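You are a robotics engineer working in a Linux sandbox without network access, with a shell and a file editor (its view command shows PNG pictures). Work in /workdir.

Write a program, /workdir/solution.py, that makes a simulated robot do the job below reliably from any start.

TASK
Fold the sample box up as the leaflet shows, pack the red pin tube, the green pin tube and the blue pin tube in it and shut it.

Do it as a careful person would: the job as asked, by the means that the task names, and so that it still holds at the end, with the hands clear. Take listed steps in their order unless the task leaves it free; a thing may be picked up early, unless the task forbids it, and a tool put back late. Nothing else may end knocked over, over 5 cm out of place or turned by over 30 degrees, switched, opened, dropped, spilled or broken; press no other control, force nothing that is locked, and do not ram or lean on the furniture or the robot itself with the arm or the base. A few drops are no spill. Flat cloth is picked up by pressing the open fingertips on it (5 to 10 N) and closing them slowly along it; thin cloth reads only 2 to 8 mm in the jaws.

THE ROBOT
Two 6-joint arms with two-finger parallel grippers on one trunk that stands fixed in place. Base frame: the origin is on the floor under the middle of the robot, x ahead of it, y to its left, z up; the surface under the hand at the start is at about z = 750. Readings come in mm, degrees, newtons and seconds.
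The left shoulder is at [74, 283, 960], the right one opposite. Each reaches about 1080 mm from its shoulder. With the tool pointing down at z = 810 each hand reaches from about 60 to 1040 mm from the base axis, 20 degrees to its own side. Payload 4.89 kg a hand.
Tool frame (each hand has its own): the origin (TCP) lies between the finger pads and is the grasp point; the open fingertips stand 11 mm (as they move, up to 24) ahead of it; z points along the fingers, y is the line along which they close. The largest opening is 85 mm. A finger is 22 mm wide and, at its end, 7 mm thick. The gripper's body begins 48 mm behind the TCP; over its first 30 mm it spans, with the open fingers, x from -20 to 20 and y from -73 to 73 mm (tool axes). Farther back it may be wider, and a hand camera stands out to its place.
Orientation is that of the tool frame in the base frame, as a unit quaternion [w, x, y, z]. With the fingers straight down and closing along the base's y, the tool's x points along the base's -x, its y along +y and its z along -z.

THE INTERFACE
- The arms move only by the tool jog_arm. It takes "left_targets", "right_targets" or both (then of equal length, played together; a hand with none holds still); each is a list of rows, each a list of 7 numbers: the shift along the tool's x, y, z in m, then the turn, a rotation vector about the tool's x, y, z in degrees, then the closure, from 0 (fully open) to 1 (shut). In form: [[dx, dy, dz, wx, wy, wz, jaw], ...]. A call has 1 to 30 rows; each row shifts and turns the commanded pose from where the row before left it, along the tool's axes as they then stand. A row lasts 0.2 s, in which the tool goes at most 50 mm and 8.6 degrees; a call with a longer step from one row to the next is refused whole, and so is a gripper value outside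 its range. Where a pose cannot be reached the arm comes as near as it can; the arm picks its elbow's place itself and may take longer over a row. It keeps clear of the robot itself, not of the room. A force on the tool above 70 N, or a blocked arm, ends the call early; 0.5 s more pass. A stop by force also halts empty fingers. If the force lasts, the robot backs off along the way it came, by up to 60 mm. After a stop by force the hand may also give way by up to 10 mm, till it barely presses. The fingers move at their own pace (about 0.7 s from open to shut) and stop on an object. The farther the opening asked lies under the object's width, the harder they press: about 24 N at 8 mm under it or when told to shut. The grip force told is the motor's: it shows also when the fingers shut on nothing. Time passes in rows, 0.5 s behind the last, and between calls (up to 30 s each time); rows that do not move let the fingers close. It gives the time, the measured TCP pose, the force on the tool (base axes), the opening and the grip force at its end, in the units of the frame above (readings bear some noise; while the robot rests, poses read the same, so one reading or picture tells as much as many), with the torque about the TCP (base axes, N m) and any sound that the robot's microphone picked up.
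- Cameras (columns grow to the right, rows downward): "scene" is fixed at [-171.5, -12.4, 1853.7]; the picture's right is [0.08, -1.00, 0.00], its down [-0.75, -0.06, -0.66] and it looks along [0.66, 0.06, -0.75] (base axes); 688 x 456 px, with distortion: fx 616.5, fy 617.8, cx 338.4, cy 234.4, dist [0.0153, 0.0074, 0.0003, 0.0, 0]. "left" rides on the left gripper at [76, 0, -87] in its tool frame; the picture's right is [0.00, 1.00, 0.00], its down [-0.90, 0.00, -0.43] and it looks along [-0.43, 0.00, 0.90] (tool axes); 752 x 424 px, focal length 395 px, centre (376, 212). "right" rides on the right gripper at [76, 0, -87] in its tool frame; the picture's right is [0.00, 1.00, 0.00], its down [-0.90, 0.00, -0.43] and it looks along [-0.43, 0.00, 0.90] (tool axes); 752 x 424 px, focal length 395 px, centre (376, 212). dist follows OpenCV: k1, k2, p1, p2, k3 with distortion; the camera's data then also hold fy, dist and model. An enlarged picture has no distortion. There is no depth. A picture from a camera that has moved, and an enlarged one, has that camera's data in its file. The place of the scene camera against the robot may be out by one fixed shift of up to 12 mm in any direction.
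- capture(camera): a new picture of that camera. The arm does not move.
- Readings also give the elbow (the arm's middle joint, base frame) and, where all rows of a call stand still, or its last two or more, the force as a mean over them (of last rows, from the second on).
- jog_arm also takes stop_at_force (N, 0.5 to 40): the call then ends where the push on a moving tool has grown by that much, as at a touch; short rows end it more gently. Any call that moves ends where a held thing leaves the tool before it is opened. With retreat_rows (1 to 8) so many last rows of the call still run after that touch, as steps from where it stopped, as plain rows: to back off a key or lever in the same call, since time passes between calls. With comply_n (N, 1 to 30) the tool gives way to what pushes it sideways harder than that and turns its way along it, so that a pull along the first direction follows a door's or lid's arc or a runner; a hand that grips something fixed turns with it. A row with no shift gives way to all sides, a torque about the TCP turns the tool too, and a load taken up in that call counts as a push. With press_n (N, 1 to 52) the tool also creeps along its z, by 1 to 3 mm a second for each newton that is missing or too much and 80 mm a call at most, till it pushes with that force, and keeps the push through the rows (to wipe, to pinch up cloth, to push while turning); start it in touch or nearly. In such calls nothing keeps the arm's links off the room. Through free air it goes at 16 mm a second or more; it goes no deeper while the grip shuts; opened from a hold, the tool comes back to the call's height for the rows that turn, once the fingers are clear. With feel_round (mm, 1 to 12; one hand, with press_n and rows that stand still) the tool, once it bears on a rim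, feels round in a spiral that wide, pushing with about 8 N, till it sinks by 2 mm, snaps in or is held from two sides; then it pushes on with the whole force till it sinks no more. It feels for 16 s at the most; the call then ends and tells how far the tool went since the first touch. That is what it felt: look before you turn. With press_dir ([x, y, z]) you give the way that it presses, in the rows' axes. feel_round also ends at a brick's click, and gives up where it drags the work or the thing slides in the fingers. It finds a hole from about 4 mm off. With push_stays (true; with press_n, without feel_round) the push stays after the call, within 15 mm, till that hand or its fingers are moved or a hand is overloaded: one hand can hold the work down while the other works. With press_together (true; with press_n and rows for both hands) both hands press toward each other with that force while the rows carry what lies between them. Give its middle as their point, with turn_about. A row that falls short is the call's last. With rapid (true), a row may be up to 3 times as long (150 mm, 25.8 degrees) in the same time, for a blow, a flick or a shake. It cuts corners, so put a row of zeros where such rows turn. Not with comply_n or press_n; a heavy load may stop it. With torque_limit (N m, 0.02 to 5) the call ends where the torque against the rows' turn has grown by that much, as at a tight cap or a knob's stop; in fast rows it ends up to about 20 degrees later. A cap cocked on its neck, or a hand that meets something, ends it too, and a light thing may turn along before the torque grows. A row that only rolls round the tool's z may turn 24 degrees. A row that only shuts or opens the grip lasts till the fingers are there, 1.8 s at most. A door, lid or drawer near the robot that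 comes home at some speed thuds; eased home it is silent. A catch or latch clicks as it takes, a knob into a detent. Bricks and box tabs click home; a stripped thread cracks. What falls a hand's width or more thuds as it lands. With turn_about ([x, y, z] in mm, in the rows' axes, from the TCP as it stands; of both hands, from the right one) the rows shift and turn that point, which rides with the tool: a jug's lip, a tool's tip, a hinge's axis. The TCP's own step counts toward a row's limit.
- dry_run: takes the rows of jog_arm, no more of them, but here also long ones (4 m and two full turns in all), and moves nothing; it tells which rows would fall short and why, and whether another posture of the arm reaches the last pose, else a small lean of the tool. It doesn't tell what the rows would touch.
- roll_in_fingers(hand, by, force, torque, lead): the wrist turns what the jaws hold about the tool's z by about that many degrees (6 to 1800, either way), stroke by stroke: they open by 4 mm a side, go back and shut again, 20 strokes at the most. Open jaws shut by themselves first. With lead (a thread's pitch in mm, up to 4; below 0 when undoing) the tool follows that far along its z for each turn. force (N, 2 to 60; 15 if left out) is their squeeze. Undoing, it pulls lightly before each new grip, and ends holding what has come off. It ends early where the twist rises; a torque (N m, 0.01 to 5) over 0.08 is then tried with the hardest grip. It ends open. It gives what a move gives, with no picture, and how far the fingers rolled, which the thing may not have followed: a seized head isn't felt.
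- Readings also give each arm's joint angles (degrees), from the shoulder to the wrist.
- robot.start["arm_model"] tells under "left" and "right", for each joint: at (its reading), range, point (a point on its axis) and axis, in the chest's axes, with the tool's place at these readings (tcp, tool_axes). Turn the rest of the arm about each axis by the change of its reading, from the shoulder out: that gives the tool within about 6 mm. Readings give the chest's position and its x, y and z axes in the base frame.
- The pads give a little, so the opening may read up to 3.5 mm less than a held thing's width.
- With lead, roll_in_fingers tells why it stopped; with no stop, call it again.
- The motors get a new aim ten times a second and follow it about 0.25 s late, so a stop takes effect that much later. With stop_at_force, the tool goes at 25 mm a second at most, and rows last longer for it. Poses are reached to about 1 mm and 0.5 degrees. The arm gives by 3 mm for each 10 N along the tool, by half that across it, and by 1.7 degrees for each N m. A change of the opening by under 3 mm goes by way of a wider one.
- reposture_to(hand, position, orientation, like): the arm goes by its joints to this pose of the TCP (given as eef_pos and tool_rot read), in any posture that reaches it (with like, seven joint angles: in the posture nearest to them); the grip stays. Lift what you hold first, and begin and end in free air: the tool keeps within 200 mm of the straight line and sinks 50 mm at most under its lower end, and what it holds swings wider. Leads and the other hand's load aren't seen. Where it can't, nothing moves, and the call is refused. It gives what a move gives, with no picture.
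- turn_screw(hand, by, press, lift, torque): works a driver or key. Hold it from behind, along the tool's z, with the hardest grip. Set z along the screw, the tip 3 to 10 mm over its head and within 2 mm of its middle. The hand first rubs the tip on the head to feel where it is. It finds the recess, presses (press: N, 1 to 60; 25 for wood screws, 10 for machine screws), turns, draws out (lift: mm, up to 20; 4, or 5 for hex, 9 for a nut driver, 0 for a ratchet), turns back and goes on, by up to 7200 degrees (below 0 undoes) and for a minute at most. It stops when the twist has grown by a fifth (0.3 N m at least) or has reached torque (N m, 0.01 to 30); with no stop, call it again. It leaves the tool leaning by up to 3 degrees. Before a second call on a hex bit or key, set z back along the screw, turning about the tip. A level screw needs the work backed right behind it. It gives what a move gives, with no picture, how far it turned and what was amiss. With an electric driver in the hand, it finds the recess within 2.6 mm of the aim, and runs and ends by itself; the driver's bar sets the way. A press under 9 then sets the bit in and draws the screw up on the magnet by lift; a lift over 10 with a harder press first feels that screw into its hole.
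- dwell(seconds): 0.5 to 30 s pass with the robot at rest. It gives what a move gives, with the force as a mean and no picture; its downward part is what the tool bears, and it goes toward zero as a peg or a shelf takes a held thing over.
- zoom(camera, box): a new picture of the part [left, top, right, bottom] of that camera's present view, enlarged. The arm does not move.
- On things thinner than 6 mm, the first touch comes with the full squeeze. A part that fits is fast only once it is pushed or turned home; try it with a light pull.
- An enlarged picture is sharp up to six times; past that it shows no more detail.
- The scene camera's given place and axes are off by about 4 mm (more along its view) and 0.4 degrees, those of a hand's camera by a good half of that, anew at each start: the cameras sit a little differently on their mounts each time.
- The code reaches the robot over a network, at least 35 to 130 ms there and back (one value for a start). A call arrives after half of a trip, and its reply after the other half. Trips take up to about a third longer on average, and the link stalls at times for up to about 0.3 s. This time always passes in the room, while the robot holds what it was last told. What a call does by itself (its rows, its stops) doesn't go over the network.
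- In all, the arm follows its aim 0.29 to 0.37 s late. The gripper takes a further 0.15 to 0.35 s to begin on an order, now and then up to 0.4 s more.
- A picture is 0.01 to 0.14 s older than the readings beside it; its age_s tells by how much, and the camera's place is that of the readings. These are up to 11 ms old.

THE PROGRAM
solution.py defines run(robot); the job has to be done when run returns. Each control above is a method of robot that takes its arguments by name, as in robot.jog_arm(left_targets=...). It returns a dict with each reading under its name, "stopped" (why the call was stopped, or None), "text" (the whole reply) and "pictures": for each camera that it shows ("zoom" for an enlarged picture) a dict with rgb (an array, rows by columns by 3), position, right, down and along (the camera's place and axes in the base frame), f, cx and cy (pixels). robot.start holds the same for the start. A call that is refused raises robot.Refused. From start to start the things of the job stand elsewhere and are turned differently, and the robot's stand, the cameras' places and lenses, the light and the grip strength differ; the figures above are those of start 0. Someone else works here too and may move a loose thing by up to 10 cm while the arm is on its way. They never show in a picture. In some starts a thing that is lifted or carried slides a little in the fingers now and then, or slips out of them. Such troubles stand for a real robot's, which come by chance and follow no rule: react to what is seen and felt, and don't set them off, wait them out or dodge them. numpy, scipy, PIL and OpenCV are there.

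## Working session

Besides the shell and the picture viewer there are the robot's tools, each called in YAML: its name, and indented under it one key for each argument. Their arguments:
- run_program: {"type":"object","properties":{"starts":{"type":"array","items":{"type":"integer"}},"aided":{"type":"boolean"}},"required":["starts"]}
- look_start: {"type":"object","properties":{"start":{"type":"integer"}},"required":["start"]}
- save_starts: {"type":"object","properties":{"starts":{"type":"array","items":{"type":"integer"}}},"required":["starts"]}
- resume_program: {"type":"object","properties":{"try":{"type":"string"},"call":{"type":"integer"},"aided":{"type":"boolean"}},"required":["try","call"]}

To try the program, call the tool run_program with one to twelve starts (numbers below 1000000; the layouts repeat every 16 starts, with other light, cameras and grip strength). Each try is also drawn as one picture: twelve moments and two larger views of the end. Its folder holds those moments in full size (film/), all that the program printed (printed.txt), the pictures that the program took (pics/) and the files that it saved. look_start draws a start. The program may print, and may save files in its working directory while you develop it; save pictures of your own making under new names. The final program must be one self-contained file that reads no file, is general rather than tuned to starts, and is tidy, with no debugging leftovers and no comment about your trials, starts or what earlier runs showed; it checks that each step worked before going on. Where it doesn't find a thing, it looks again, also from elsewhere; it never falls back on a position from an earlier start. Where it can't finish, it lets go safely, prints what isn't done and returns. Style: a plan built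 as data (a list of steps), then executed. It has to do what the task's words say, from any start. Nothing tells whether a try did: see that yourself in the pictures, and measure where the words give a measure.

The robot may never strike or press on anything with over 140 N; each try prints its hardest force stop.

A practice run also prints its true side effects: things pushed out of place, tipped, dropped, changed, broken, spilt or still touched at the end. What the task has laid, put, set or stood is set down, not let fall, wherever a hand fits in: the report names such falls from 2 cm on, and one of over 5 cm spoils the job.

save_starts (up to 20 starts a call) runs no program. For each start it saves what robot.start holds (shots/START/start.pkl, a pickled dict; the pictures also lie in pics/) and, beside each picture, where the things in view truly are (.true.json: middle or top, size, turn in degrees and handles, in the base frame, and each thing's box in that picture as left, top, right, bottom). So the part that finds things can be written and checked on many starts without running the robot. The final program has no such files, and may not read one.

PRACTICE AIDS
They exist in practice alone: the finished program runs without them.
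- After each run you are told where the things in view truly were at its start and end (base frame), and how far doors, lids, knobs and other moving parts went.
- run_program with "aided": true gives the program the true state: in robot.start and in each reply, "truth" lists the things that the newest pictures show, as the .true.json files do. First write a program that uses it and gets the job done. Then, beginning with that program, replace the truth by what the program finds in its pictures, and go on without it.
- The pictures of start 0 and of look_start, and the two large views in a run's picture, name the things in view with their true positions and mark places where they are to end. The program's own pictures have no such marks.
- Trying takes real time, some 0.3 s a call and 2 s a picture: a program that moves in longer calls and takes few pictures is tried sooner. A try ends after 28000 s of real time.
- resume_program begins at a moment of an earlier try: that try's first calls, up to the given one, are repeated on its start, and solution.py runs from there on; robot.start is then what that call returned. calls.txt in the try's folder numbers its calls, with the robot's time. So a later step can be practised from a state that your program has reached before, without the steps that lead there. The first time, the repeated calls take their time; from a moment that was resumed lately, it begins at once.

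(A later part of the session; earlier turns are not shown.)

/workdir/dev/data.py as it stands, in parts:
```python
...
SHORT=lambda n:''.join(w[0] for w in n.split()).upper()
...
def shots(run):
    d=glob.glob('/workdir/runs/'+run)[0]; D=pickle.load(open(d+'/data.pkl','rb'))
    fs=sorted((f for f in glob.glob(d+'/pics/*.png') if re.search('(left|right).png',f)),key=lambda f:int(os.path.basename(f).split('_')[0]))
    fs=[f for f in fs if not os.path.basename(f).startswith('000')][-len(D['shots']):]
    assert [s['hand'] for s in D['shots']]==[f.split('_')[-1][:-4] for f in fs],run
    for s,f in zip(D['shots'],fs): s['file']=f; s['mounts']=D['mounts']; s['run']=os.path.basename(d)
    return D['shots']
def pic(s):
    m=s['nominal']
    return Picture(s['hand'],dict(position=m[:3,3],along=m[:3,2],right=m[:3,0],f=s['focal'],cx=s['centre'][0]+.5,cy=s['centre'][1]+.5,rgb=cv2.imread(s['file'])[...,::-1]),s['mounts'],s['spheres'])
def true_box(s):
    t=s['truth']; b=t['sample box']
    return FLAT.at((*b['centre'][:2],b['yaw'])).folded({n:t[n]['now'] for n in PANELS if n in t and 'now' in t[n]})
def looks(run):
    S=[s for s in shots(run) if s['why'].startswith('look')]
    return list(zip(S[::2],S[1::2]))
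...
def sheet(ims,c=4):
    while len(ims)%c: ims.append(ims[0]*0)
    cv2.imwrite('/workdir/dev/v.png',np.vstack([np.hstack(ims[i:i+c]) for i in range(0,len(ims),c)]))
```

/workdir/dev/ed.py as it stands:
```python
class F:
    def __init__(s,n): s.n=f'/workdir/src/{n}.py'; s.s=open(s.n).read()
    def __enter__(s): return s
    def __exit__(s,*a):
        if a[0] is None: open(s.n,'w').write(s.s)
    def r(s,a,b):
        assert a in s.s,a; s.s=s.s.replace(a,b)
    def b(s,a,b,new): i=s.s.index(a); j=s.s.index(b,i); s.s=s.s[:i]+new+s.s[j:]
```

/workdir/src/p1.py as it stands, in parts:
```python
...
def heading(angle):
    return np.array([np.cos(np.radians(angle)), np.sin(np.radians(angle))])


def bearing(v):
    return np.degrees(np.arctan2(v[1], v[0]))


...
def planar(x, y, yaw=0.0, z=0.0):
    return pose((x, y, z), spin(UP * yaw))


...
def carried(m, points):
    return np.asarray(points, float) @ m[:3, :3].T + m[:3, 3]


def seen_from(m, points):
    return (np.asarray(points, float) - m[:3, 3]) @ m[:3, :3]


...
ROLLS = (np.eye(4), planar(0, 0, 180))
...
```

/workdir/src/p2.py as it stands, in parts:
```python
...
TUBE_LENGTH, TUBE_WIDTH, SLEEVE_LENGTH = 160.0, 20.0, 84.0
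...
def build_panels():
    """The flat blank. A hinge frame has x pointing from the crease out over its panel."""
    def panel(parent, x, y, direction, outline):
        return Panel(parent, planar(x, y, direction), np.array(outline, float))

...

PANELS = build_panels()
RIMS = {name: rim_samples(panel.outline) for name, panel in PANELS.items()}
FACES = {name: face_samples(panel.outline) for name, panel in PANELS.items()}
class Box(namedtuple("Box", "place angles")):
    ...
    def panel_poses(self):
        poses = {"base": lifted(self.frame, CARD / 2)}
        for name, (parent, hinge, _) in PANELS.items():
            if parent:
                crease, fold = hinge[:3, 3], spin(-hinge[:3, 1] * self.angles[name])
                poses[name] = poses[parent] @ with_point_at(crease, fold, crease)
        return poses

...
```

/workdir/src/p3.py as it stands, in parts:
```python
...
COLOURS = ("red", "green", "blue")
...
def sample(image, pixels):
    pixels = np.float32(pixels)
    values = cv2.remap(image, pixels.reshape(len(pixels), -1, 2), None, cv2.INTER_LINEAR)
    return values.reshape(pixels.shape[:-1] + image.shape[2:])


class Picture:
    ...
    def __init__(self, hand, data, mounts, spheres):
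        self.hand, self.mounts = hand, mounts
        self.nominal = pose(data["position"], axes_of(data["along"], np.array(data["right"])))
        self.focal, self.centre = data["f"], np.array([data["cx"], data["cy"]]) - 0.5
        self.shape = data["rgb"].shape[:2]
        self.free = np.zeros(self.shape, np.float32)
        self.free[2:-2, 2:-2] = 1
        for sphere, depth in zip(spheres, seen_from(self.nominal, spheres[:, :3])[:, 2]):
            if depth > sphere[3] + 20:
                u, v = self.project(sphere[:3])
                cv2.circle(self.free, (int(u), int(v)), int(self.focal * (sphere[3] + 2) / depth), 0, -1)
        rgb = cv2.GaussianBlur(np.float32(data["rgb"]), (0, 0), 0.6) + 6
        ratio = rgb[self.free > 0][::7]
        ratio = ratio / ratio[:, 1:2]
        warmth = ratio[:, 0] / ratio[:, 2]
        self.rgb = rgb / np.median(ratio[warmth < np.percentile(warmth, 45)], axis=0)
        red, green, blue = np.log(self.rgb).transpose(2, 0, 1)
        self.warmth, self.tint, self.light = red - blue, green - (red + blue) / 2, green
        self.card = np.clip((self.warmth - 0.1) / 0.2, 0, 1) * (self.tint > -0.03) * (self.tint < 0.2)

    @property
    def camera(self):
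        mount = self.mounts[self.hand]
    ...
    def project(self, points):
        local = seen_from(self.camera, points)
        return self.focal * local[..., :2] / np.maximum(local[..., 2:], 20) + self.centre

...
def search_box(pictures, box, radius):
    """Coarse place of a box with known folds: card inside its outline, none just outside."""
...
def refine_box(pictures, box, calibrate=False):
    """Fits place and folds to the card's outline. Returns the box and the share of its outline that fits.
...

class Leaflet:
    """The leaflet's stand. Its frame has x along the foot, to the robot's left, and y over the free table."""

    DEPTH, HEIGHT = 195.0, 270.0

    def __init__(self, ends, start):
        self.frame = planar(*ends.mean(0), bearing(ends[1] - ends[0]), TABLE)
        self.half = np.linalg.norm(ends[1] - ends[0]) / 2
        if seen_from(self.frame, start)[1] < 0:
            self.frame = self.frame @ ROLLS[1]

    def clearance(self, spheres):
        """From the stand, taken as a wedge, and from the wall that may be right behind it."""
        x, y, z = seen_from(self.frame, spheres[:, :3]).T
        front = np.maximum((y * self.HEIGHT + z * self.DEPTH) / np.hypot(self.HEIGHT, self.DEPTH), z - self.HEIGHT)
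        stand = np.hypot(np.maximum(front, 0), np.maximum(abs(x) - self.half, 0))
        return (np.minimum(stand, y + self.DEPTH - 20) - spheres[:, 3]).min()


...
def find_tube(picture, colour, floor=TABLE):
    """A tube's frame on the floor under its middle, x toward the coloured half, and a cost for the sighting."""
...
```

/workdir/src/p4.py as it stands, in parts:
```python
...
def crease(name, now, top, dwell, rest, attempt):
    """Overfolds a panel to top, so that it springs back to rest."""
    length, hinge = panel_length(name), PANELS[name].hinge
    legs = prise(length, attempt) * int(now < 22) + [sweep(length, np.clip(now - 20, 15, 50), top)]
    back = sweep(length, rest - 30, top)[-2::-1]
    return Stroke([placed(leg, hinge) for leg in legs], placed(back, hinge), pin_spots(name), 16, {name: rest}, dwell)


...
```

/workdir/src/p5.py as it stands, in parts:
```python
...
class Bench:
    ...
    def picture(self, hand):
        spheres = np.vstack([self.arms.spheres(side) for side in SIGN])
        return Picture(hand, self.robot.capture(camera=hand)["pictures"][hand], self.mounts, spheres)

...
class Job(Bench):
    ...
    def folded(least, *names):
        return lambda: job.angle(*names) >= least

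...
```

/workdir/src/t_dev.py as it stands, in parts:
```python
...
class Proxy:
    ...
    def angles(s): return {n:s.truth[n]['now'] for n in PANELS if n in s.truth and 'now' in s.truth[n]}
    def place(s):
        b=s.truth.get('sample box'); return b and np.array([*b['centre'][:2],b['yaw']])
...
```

```bash
cd /workdir/dev; cat > /tmp/e.py <<'EOF'
import sys; sys.path.insert(0,'/workdir/dev')
from ed import F
with F('p2') as f:
    f.r('''PANELS = build_panels()
''','''def cut_edges(name):
    """The sides of a panel's outline that do not lie along a crease."""
    hinges = [panel.hinge for other, panel in PANELS.items() if name in (other, panel.parent)]
    corners = np.c_[PANELS[name].outline, np.zeros(len(PANELS[name].outline))]
    sides = np.stack([corners, np.roll(corners, -1, axis=0)], axis=1)
    return sides[[all(abs(seen_from(hinge, side)[:, 0]).max() > 1.6 for hinge in hinges) for side in sides]]


PANELS = build_panels()
CUTS = {name: cut_edges(name) for name in PANELS}
''')
with F('p3') as f:
    f.r('''(self.tint < 0.2)
''','''(self.tint < 0.2)
        contrast = cv2.morphologyEx(self.light, cv2.MORPH_GRADIENT, np.ones((3, 3), np.uint8))
        self.edges = np.clip((cv2.GaussianBlur(contrast, (0, 0), 0.8) - 0.06) / 0.3, 0, 1)
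''')
    f.r('''class Leaflet:''','''def agreement(picture, box):
    """How well a box explains a picture: plain card on its faces and contrast along its visible cut edges."""
    camera, nearest, gains = picture.camera, np.zeros(picture.shape, np.float32), np.zeros(picture.shape, np.float32)
    for name, m in box.panel_poses().items():
        corners = picture.project(PANELS[name].outline @ m[:3, :2].T + m[:3, 3])
        low, high = (np.clip(p, 0, picture.shape[::-1]).astype(int) for p in (corners.min(0) - 3, corners.max(0) + 4))
        if min(high - low) < 1:
            continue
        window = np.s_[low[1]:high[1], low[0]:high[0]]
        kind = np.zeros((high - low)[::-1], np.uint8)
        cv2.fillPoly(kind, [np.int32((corners - low) * 16)], 1, cv2.LINE_8, 4)
        cv2.polylines(kind, list(np.int32((picture.project(carried(m, CUTS[name])) - low) * 16)), False, 2, 2, shift=4)
        plane = camera[:3, :3].T @ m[:3, 2] / (m[:3, 2] @ (m - camera)[:3, 3] + 1e-6)
        rows, columns = ((index - centre) / picture.focal for index, centre in zip(np.ogrid[window], picture.centre[::-1]))
        nearness = plane[0] * columns + plane[1] * rows + plane[2] + 1e-5 * kind
        shown = (kind > 0) & (nearness > nearest[window])
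        card, edges = picture.card[window], picture.edges[window]
        np.copyto(gains[window], np.where(kind == 1, 2 * card - 1 - 1.5 * edges, card + 4 * edges - 2), where=shown)
        np.copyto(nearest[window], nearness, where=shown)
    return float((gains * picture.free).sum())


def fit_folds(pictures, box, creases):
    """The box with the named creases folded as the pictures show them."""
    def best(options):
        return max((box.folded(angles) for angles in options), key=lambda b: sum(agreement(p, b) for p in pictures))

    chains = {"front wall": [{"front wall": wall, "wall top": 0.3 * bend, "inner wall": 0.7 * bend}
                             for wall in range(0, 91, 9) for bend in (*range(0, 131, 13), 180)],
              "back wall": [{"back wall": wall, "lid": lid} for wall in range(0, 91, 9) for lid in range(0, 100, 9)]}
    for name in creases:
        if name in chains:
            box = best(chains[name] + [{}])
        elif PANELS[name].parent not in creases:
            box = best([{name: angle} for angle in range(-16, 130, 4)])
    for step in (6, 6, 3, 3, 1.5):
        for name in creases:
            follows = [()] + [(child,) for child in creases if PANELS[child].parent == name]
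            box = best([{}] + [{name: box.angles[name] + turn, **{c: box.angles[c] - 1.5 * turn for c in children}}
                               for turn in (-step, step) for children in follows])
    return box


class Leaflet:''')
EOF
python3 /tmp/e.py
cat > v3.py <<'EOF'
exec(open('/workdir/dev/data.py').read())
def touched(step,tb):
    if 'side' in step or 'blank w' in step: return [['left side','right side']]
    if 'fold in' in step: return [[step[12:]]]
    if 'wall' in step: return [['front wall','wall top','inner wall']]
    if 'fold up' in step: return [[step[12:]]]
    if 'raise' in step or 'shut' in step: return [['back wall','lid','flap']]
    return []
for r in sys.argv[1:]:
    out=[]; T=0
    for pair in looks(r):
        tb=true_box(pair[1]); fresh=set(pair[0]['fresh']+pair[1]['fresh'])
        for names in touched(pair[0]['step'],tb):
            ps=[pic(s) for s in pair]; t=time.time()
            b=fit_folds(ps,refine_box(ps,tb)[0].folded(dict.fromkeys(names,40)),names); T=max(T,time.time()-t)
            out.append(','.join(f"{SHORT(n)}{tb.angles[n]:.0f}{b.angles[n]-tb.angles[n]:+.0f}{'' if n in fresh else '?'}" for n in names))
    print(r,f'{T:.1f}s',' '.join(out))
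EOF
(python3 v3.py 037_start6 037_start2 041_start7 044_start7 > a.txt 2>&1 &  python3 v3.py 035_start0 037_start14 037_start8 045_start7 > b.txt 2>&1; wait); cat a.txt b.txt
```

```text
037_start6 4.6s LS85+0,RS0+1 LS85+0,RS0-2 LS85+0,RS0+1 LS85+0,RS86+2 RFE85+0 RBE92+1 LFE84-0 LBE92-1 FW1+1,WT3+2,IW37-1 FW50+0,WT35-2,IW60+2 FW89+2,WT83-38,IW96+30 LW94-1 RW0+100? RW95+7? F0+46? F48+5? BW91-73?,L22+32,F53-16 BW91-42?,L22+2,F53-3 BW49-7,L22+8,F53+0 LS90-0,RS90+2
037_start2 4.0s LS83+1,RS0+2 LS83+1,RS0+2 LS83-0,RS0+1? LS83-0,RS0+85? LS83+4,RS85+1? RFE84+1 RBE-10+103? RBE93+6? LFE87-1 LBE92+0 FW0-0,WT0+8,IW54-6 FW0-0,WT1+9,IW54-8 FW0-0,WT1+9,IW54-8 FW1-1,WT0+9,IW54-8 FW0-2,WT0+8,IW54-6
041_start7 4.2s FW54+5,WT76-51,IW9+52 FW52+4,WT76-44,IW9+46 FW54+3,WT76-20,IW33+21 FW89+1,WT90-45,IW89+37
044_start7 4.4s FW58+2,WT22+1,IW16-4 FW59+2,WT22-8,IW67+5
035_start0 4.5s LS15+1,RS0+1 LS85+1,RS0+1 LS85+1,RS0-0 LS85+1,RS0+1 LS85+1,RS21+0 LS85+1,RS83+3 RFE85-1 RBE91+2 LFE84+1 LBE90+2 FW0+3,WT5-6,IW5+4 FW0+3,WT6-7,IW6+3 FW0-0,WT6-5,IW6+8 FW46+1,WT26-16,IW8+19 FW89+2,WT86-42,IW92+34 FW89+4,WT88-43,IW91+35 FW89+4,WT87-42,IW92+34 FW89+2,WT88-43,IW91+35
037_start14 3.8s LS84+0,RS0+2 LS84+0,RS0+1 LS84+3,RS0+1? LS84+3,RS0+85? LS84+3,RS85+1? RFE84-0 RBE-12+104? RBE91+7? LFE86-1 LBE94+1 FW0+0,WT2+9,IW51-8 FW0-0,WT2+11,IW51-10 FW1-1,WT2+10,IW51-8 FW0-0,WT2+11,IW51-10 FW0-0,WT2+10,IW51-8
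037_start8 4.3s LS83+1,RS0+2? LS83+1,RS0+1? LS83+1,RS0+3 LS83+1,RS83+1 RFE84-0 RBE94+1 LFE83+1 LBE91-0 FW0-0,WT8+5,IW45-4 FW0-0,WT10-0,IW45+0 FW0+1,WT10-1,IW45+0 FW0+1,WT10-0,IW45+0 FW0-2,WT10+6,IW45-4
045_start7 5.1s LS85+1,RS80+2 LS85-1,RS86+2 FW33+0,WT4+6,IW39-7 FW33-3,WT4+10,IW39-7
```

```bash
cd /workdir/dev; cat > /tmp/e.py <<'EOF'
import sys; sys.path.insert(0,'/workdir/dev')
from ed import F
with F('p3') as f:
    f.b('def fit_folds','class Leaflet','''def likeliest(pictures, boxes):
    return max(boxes, key=lambda box: sum(agreement(picture, box) for picture in pictures))


def fit_folds(pictures, box, touched):
    """The box with the touched creases, and those next to them, folded as the pictures show them."""
    ranges = {"front wall": [{"front wall": wall, "wall top": 0.4 * bend, "inner wall": 0.6 * bend}
                             for wall in range(0, 91, 9) for bend in (*range(0, 131, 13), 180)],
              "back wall": [{"back wall": wall, "lid": lid} for wall in range(0, 91, 9) for lid in range(0, 100, 9)],
              "wall top": [], "inner wall": [], "lid": []}
    creases = [name for name, panel in PANELS.items() if name in touched or panel.parent in touched]
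    for name in creases:
        options = ranges.get(name, [{name: angle} for angle in range(-16, 130, 4)])
        box = likeliest(pictures, [box, *map(box.folded, options)])
    creases += sorted({PANELS[name].parent for name in touched} - {"base", *creases})
    for step, name in itertools.product((6, 6, 3, 3, 1.5), creases):
        countered = [()] + [(child,) for child in creases if PANELS[child].parent == name and child in ranges]
        options = [{name: box.angles[name] + turn, **{child: box.angles[child] - 1.3 * turn for child in children}}
                   for turn in (-step, step) for children in countered]
        box = likeliest(pictures, [box, *map(box.folded, options)])
    return box


''')
    f.b('    sleeve = np.array(list(','    def clear_half','''    corners = np.array(list(itertools.product((-0.5, 0.5), (-TUBE_WIDTH / 2, TUBE_WIDTH / 2), (0, TUBE_WIDTH))))
    directions = heading(np.arange(0, 360, 6))
    extent = (rim @ directions).max(0)

    def misses(values):
        sleeve = carried(planar(*values[:3], z=floor), corners * (values[3], 1, 1))
        miss = (picture.project(sleeve) @ directions).max(0) - extent
        return miss - np.clip(miss.mean(), 0, 1.5)

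    axis = np.linalg.svd(flat - flat.mean(0), full_matrices=False)[2][0]
    fit = least_squares(misses, [*flat.mean(0), bearing(axis), SLEEVE_LENGTH])
    *place, length = fit.x
    pixel = np.linalg.norm(picture.camera[:3, 3] - (*place[:2], floor)) / picture.focal
    error = np.sqrt(np.mean(fit.fun ** 2)) * pixel + abs(length - SLEEVE_LENGTH) / 6
    if error > 3.5:
        return None
    LAST[:] = length, error

''')
    f.r('[planar(*fit.x, z=floor) @ roll @ planar((SLEEVE_LENGTH - TUBE_LENGTH) / 2, 0) for roll in ROLLS]','[planar(*place, z=floor) @ roll @ planar(SLEEVE_LENGTH - (length + TUBE_LENGTH) / 2, 0) for roll in ROLLS]')
with F('p5') as f:
    f.b('    def locate','    def spot_tubes','''    def expect(self, folds):
        """Notes how creases should stand after a move; the next look finds out how they do."""
        self.touched = {**{name: self.box.angles[name] for name in folds}, **self.touched}
        self.box = self.box.folded(folds)

    def locate(self, pictures):
        """Updates the box's place and folds. Returns whether its outline fits the pictures."""
        guesses = [self.box] + [self.box.folded(self.touched)] * bool(self.touched)
        for radius in (0, 150):
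            boxes = [refine_box(pictures, search_box(pictures, box, radius) if radius else box)[0] for box in guesses]
            box, share = refine_box(pictures, fit_folds(pictures, likeliest(pictures, boxes), self.touched))
            if share >= 0.6:
                self.box, self.touched = box, {}
                return True
        return False

''')
    f.r('''        self.engaged = set()
''','''        self.touched = {}  # creases that were worked on since the last look, with their folds before
        self.engaged = set()
''')
    import re
    f.s=re.sub(r'(?m)^        self.box = self.box.folded\((stroke.folds|\{"back.*\})\)$',r'        self.expect(\1)',f.s)
with F('t_dev') as f:
    f.r("s.truth.update(s.fresh)","s.truth.update(s.fresh); s.when.update(dict.fromkeys(s.fresh,s.n))")
    f.r("s.fresh={}; s.t=0","s.fresh={}; s.t=0; s.when={}")
    f.r("if n in s.truth and 'now' in s.truth[n]}","if n in s.truth and 'now' in s.truth[n] and s.when[n]>=s.n-1}")
EOF
python3 /tmp/e.py; grep -n "expect(" ../src/p5.py
cat > v4.py <<'EOF'
LAST=[0,0]
exec(open('/workdir/dev/data.py').read())
for r in sys.argv[1:]:
    out=[]
    for s in shots(r):
        if not s['why'].startswith('inspect'): continue
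        p=pic(s)
        cs=[c for c in COLOURS if c+' pin tube' in s['fresh']]
        if not cs: out.append('-'); continue
        c=min(cs,key=lambda c:np.linalg.norm(s['aim'][s['hand']][:2,3]-s['truth'][c+' pin tube']['centre'][:2])) if 'aim' in s else cs[0]
        t=s['truth'][c+' pin tube']; x=find_tube(p,c,t['centre'][2]-10)
        if not x: out.append(c+' none'); continue
        e=seen_from(x[0],t['centre']); cam=seen_from(x[0],p.camera[:3,3])[0]
        out.append(f"{c[0]}{s['hand'][0]}{'B' if t['centre'][2]>761 else ''} c{cam:.0f} {e[0]:.1f},{e[1]:.1f} L{LAST[0]:.0f}")
    print(r,' | '.join(out))
EOF
python3 v4.py 035_start0 035_start10 036_start5 037_start{2,6,7,8,14}
```

```text
137:    def expect(self, folds):
280:        self.expect(stroke.folds)
539:        self.expect({"back wall": 90, "lid": 70})
543:        self.expect({"back wall": 88, "lid": 92, "flap": 88})
035_start0 gr c-102 -0.2,1.3 L80 | gr c-103 -2.1,-0.2 L79
035_start10 gr c107 2.4,-0.2 L87 | gr c-106 -1.4,1.6 L80 | br c106 3.4,-0.3 L86 | br c-106 0.1,0.8 L80
036_start5 
037_start2 gr c-98 -2.5,1.4 L77 | gr c-103 -1.4,-1.3 L79
037_start6 gr c-104 -1.0,1.6 L79 | gr c-102 -2.7,0.7 L80 | rr c104 4.0,-1.3 L87 | rrB c-108 -3.6,1.1 L79 | rrB c-101 -2.5,1.0 L80 | rrB c-103 -2.9,0.5 L80 | gr c-99 -2.7,1.0 L80 | grB c-100 -2.1,0.7 L81 | br c-107 -1.1,1.5 L80 | brB c106 6.4,-1.6 L87 | brB c104 6.4,-1.4 L87 | brB c100 6.4,-1.4 L87 | brB c103 6.3,-1.4 L87
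037_start7 rl c-101 0.6,-1.6 L80 | rlB c-103 -0.0,-0.9 L79 | gr c102 3.3,1.5 L86 | gr c103 1.8,2.0 L86 | rlB c-99 0.3,-0.3 L79 | rl c-101 0.7,0.2 L80
037_start8 rr c-102 -0.8,2.3 L79 | rr c-100 -1.6,1.9 L80 | gr c100 4.8,-1.7 L86 | gr c101 5.0,-1.4 L87
037_start14 gr c-107 -0.1,0.5 L79 | gr c103 5.5,0.6 L87
```

```bash
cd /workdir/dev; cat > /tmp/e.py <<'EOF'
import sys; sys.path.insert(0,'/workdir/dev')
from ed import F
with F('p2') as f:
    f.r('160.0, 20.0, 84.0','160.0, 20.0, 87.5')
with F('p3') as f:
    i=f.s.index('    corners = np.array(list(itertools.product((-0.5')
    f.s=f.s[:i]+'''    sleeve = np.array(list(itertools.product((TUBE_LENGTH / 2 - SLEEVE_LENGTH, TUBE_LENGTH / 2),
                                             (-TUBE_WIDTH / 2, TUBE_WIDTH / 2), (0, TUBE_WIDTH))))
    directions, eye = heading(np.arange(0, 360, 6)), picture.camera[:3, 3]
    extent, pixel = (rim @ directions).max(0), np.linalg.norm(eye - (*flat.mean(0), floor)) / picture.focal

    def misses(place):
        frame = planar(*place, z=floor)
        on_near_face = sleeve[:, 1] * (seen_from(frame, eye)[1] - sleeve[:, 1]) > 0
        shown = sleeve[on_near_face | (sleeve[:, 0] > 0) | (sleeve[:, 2] > 0)]
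        miss = (picture.project(carried(frame, shown)) @ directions).max(0) - extent
        return miss - np.clip(miss.mean(), 0, 1.5)

    def streaks(fit):
        """How plainly the bare half, with its pin, shows as streaks along the tube."""
        strip = [[(x, y, TUBE_WIDTH / 2) for y in np.arange(-9, 9.1, 1.5)] for x in range(-66, -14, 3)]
        steps = np.diff(sample(picture.light, picture.project(carried(planar(*fit.x, z=floor), strip))), axis=1)
        return abs(np.median(steps, axis=0)).sum()

    axis = np.linalg.svd(flat - flat.mean(0), full_matrices=False)[2][0]
    worse, fit = sorted((least_squares(misses, [*(flat.mean(0) - way * sleeve[:, 0].mean()), bearing(way)])
                         for way in (axis, -axis)), key=streaks)
    error = np.sqrt(np.mean(fit.fun ** 2)) * pixel
    LAST[:] = error, 0.2 / (streaks(fit) - streaks(worse) + 0.01)
    if error > 3:
        return None
    return planar(*fit.x, z=floor), pixel + error + 0.2 / (streaks(fit) - streaks(worse) + 0.01)
'''
EOF
python3 /tmp/e.py; sed -i 's/L{LAST\[0\]:.0f}/e{LAST[0]:.1f} d{LAST[1]:.1f}/' v4.py; python3 v4.py 035_start0 035_start10 037_start{2,6,7,8,14}; sed -i '/LAST\[:\]/d' ../src/p3.py
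```

```text
035_start0 gr c-97 4.9,1.4 e0.6 d0.1 | gr c-98 3.2,-0.3 e0.5 d0.2
035_start10 gr c104 -0.6,-0.2 e0.4 d0.1 | gr c-101 3.6,1.7 e0.5 d0.1 | br c103 0.5,-0.3 e0.4 d0.1 | br c-101 5.1,0.9 e0.6 d0.1
037_start2 gr c-92 3.3,1.4 e0.5 d0.1 | gr c-98 3.7,-1.1 e0.4 d0.1
037_start6 gr c-98 4.2,1.5 e0.5 d0.1 | gr c-97 2.2,0.8 e0.6 d0.1 | rr c101 1.1,-1.3 e0.5 d0.1 | rrB c-102 2.0,1.0 e0.5 d0.1 | rrB c-96 2.4,1.2 e0.6 d0.1 | rrB c-98 2.2,0.5 e0.5 d0.1 | gr c-94 1.9,1.3 e0.6 d0.1 | grB c-95 2.2,0.9 e0.6 d0.1 | br c-102 4.1,1.9 e0.5 d0.1 | brB c103 3.5,-1.6 e0.4 d0.2 | brB c101 3.5,-1.4 e0.4 d0.2 | brB c97 3.3,-1.4 e0.3 d0.2 | brB c100 3.4,-1.4 e0.4 d0.2
037_start7 rl c-96 5.2,-1.5 e0.6 d0.1 | rlB c-98 5.3,-0.2 e0.6 d0.1 | gr c99 0.6,1.5 e0.4 d0.1 | gr c100 -1.1,2.0 e0.4 d0.2 | rlB c-94 5.4,-0.4 e0.4 d0.1 | rl c-96 5.5,0.2 e0.6 d0.1
037_start8 rr c-97 4.3,2.5 e0.4 d0.1 | rr c-96 3.2,1.9 e0.5 d0.1 | gr c97 2.0,-1.7 e0.3 d0.2 | gr c98 2.0,-1.4 e0.3 d0.2
037_start14 gr c-101 5.5,0.5 e0.5 d0.1 | gr c100 2.5,0.5 e0.4 d0.1
```

```bash
cd /workdir/dev; python3 - <<'EOF'
exec(open('/workdir/dev/data.py').read())
S=[s for s in shots('037_start6') if s['why'].startswith('inspect')]
print(S[2]['truth']['red pin tube'])
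ims=[]
for s,c in ((S[2],'red'),(S[8],'blue'),(S[9],'blue'),(S[7],'green')):
    p=pic(s); t=s['truth'][c+' pin tube']; m=planar(*t['centre'][:2],t['yaw'],t['centre'][2]-10); im=cv2.imread(s['file'])
    for q in p.project(carried(m,list(itertools.product((-80,0,80),(-10,10),(0,20))))): cv2.circle(im,(int(q[0]+.5),int(q[1]+.5)),2,(0,255,255),-1)
    ims.append(cv2.resize(im[:,276:476],None,fx=2,fy=2))
sheet(ims)
EOF
```

```text
{'name': 'red pin tube', 'centre': [482.0, -51.0, 760.0], 'size': [160.0, 20.0, 20.0], 'yaw': 75.0, 'tilt': 0, 'foot_top_z': [750.0, 770.0]}
```

View /workdir/dev/v.png

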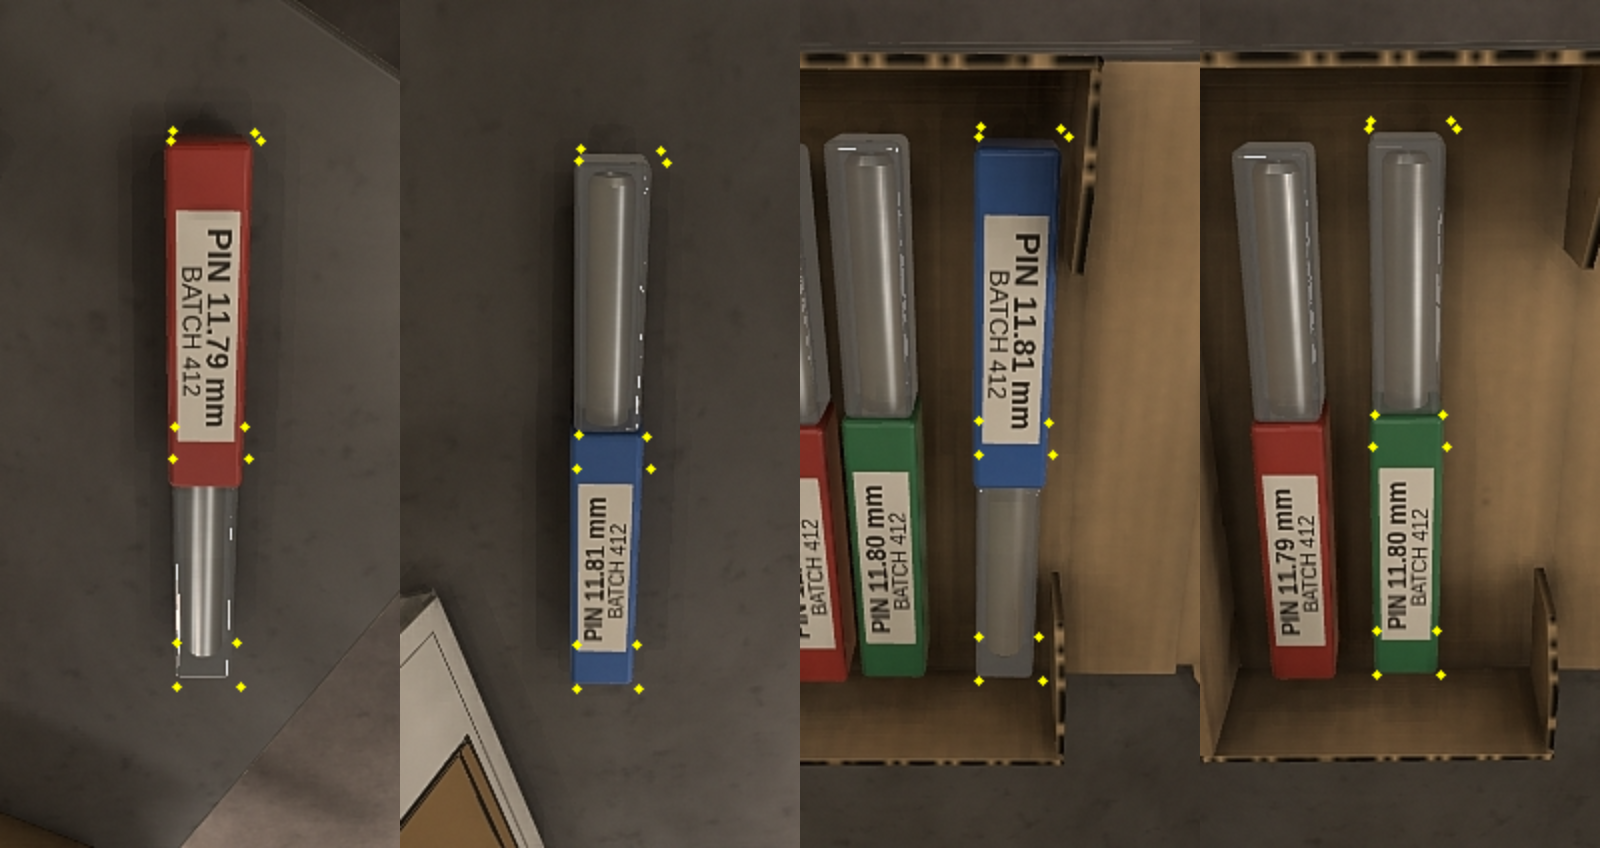

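```bash
cd /workdir; grep -n "LAST\|SLEEVE_LENGTH" src/*.py; sed -n '/    # tubes/,/    # the lid/p' src/p5.py | grep -n "def "; dev/f 037_start6 "pack the red" | grep -v peek | head -70
```

```text
src/p2.py:8:TUBE_LENGTH, TUBE_WIDTH, SLEEVE_LENGTH = 160.0, 20.0, 87.5
src/p3.py:265:    near = [np.linalg.norm(flat.mean(0) - flats[0].mean(0)) < SLEEVE_LENGTH for flat in flats]
src/p3.py:269:    sleeve = np.array(list(itertools.product((TUBE_LENGTH / 2 - SLEEVE_LENGTH, TUBE_LENGTH / 2),
3:    def parking(self, zone):
27:    def clear_away(self, zone):
40:    def carrier(self, tube, place):
50:    def inspect(self, hand, colour):
69:    def pick(self, colour, place):
82:    def holds_tube(self, hand):
85:    def lay(self, hand, grip, place, gap):
101:    def pack(self, colour, attempt):
109:    def is_packed(self, colour):

## 305 pack the red pin tube
 tube 307 red [484 -49 750] -105 in box [-11.5 -234.3] ('err', ([2.5, -1.4, 10 ]), (0))
 tube 318 red [649.4 87 753 ] -45 in box [7 -21] ('err', ([-1.7, 1.1, 10 ]), (0.6))
 look 323 t764 [659.6 106.7 -45.6] FW89 WT83 IW96 err [0.6 -0.3 0.4] 
 tube 325 red [648.9 87.6 753 ] -46 in box [6.1 -21 ] ('err', ([-0.9, 1 , 10 ]), (0.1))
 tube 335 red [645.5 89.9 753 ] -46 in box [2.1 -21.8] ('err', ([-1.1, 0.5, 10 ]), (0.4))
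 look 339 t794 [659.6 106.6 -45.6] FW89 WT83 IW96 err [0.6 -0.4 0.4] 
## 339 pack the green pin tube
 tube 341 green [574.1 -193.6 750 ] -45 in box [154.5 -271.2] ('err', ([-1.2, 1 , 10 ]), (-0.2))
 ! 347 stopped in row 10 (right hand): the force on the tool changed by as much as was asked; the commanded pose now [[-0.1, 0, 0.9], [-0.3,
 tube 351 green [665.1 112.9 753 ] -46 in box [-0.6 8.3] ('err', ([-0.9, 0.7, 10 ]), (-0.1))
 look 355 t827 [659.6 106.7 -45.6] FW89 WT83 IW96 err [0.6 -0.3 0.4] 
## 355 pack the blue pin tube
 tube 357 blue [736.2 -172.6 750 ] 30 in box [253.2 -140.6] ('err', ([0.6, 1.5, 10 ]), (-0.4))
 ! 363 stopped in row 10 (right hand): the force on the tool changed by as much as was asked; the commanded pose now [[0.6, 0.4, 0.3], [-0.6
 tube 368 blue [688.2 128.3 753 ] 134 in box [4.6 35.6] ('err', ([4.9, -1.6, 10 ]), (-0.4))
 look 372 t866 [659.8 106.9 -45.6] FW89 WT83 IW96 err [0.8 -0.1 0.4] 
 tube 374 blue [688.3 128.5 753 ] 134 in box [4.5 35.5] ('err', ([4.8, -1.4, 10 ]), (-0.3))
 ! 376 stopped in row 7 (right hand): the force on the tool changed by as much as was asked; the commanded pose now l [[-0.4, -0.4, 0.9], [0
pack the blue pin tube: the right hand met something on its way down
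 look 381 t885 [659.6 106.7 -45.6] FW89 WT83 IW96 err [0.6 -0.3 0.4] 
 tube 383 blue [688.2 128.7 753 ] 134 in box [4.3 35.8] ('err', ([4.7, -1.4, 10 ]), (-0.4))
 ! 389 stopped in row 10 (right hand): the force on the tool changed by as much as was asked; the commanded pose now [[0.1, 0.5, -0.6], [1.7
 tube 393 blue [685.3 130.6 753 ] 134 in box [0.9 35.1] ('err', ([4.7, -1.4, 10 ]), (0.3))
 look 397 t915 [659.6 106.5 -45.6] FW89 WT83 IW96 err [0.6 -0.5 0.4] 
## 397 bring the lid within reach of both hands
 look 410 t948 [612.3 -54.9 -45.2] FW89 WT81 IW98 err [1.3 0.1 -0.2] 
## 410 fold up the left wing
 cast 46 left [30 155 4] lean -60 15
 look 429 t1005 [616 -57.6 -45.2] FW89 WT81 IW98 LW94 err [1 -0.6 -0.2] 
## 429 fold up the right wing
 cast 46 right [-30 155 4] lean 120 15
 look 446 t1060 [616.5 -57.7 -45.2] FW89 WT81 IW98 LW94 err [1.5 -0.7 -0.2] 
 cast 46 right [-30 155 4] lean 120 15
 look 463 t1113 [617 -57.9 -45.3] FW89 WT81 IW98 RW95 LW94 err [1 -0.9 -0.3] 
## 463 fold up the flap
 cast 38 left [0 126 6] lean -80 40
 look 481 t1172 [616.4 -58.5 -45.2] FW89 WT81 IW98 RW100 LW94 err [1.4 -0.5 -0.2] 
 cast 38 left [-0 125 6] lean -100 40
 look 498 t1228 [616.6 -58.3 -45.2] FW89 WT81 IW98 F48 RW100 LW94 err [0.6 -0.3 -0.2] 
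## 498 raise the lid
 cast 36 left [-0 -53 44] lean -80 40
 look 554 t1308 False [616.6 -58.3 -45.2] FW89 WT81 IW98 BW91 L22 F53 RW100 LW94 cpu1.4 err [-0.4 -0.3 -0.2] 
 look 560 t1320 False [616.6 -58.3 -45.2] FW89 WT81 IW98 BW91 L22 F53 RW100 LW94 cpu1.2 err [-0.4 -0.3 -0.2] 
 look 566 t1332 [618 -58.3 -45.1] FW89 WT81 IW98 BW49 L22 F53 RW100 LW94 err [1 -0.3 -0.1] 
## 566 shut the lid with its wings and flap inside
 cast 42 left [0 -53 44] lean -120 40
 ! 612 stopped in row 1 (left hand): the held thing left the tool; the commanded pose is now the measured one [[3.3, 1.5, 0.4], [-4.4, -3.7,
 ! 626 stopped in row 4 (left hand): the held thing left the tool; the commanded pose is now the measured one [[0.3, 0, -1.2], [0.2, -0.5, 0
shut the lid with its wings and flap inside: the right hand found nothing to press on
 look 646 t1432 [617.5 -59.1 -45.2] FW89 WT81 IW98 BW87 L95 F84 RW99 LW93 err [1.5 -1.1 -0.2] 
```

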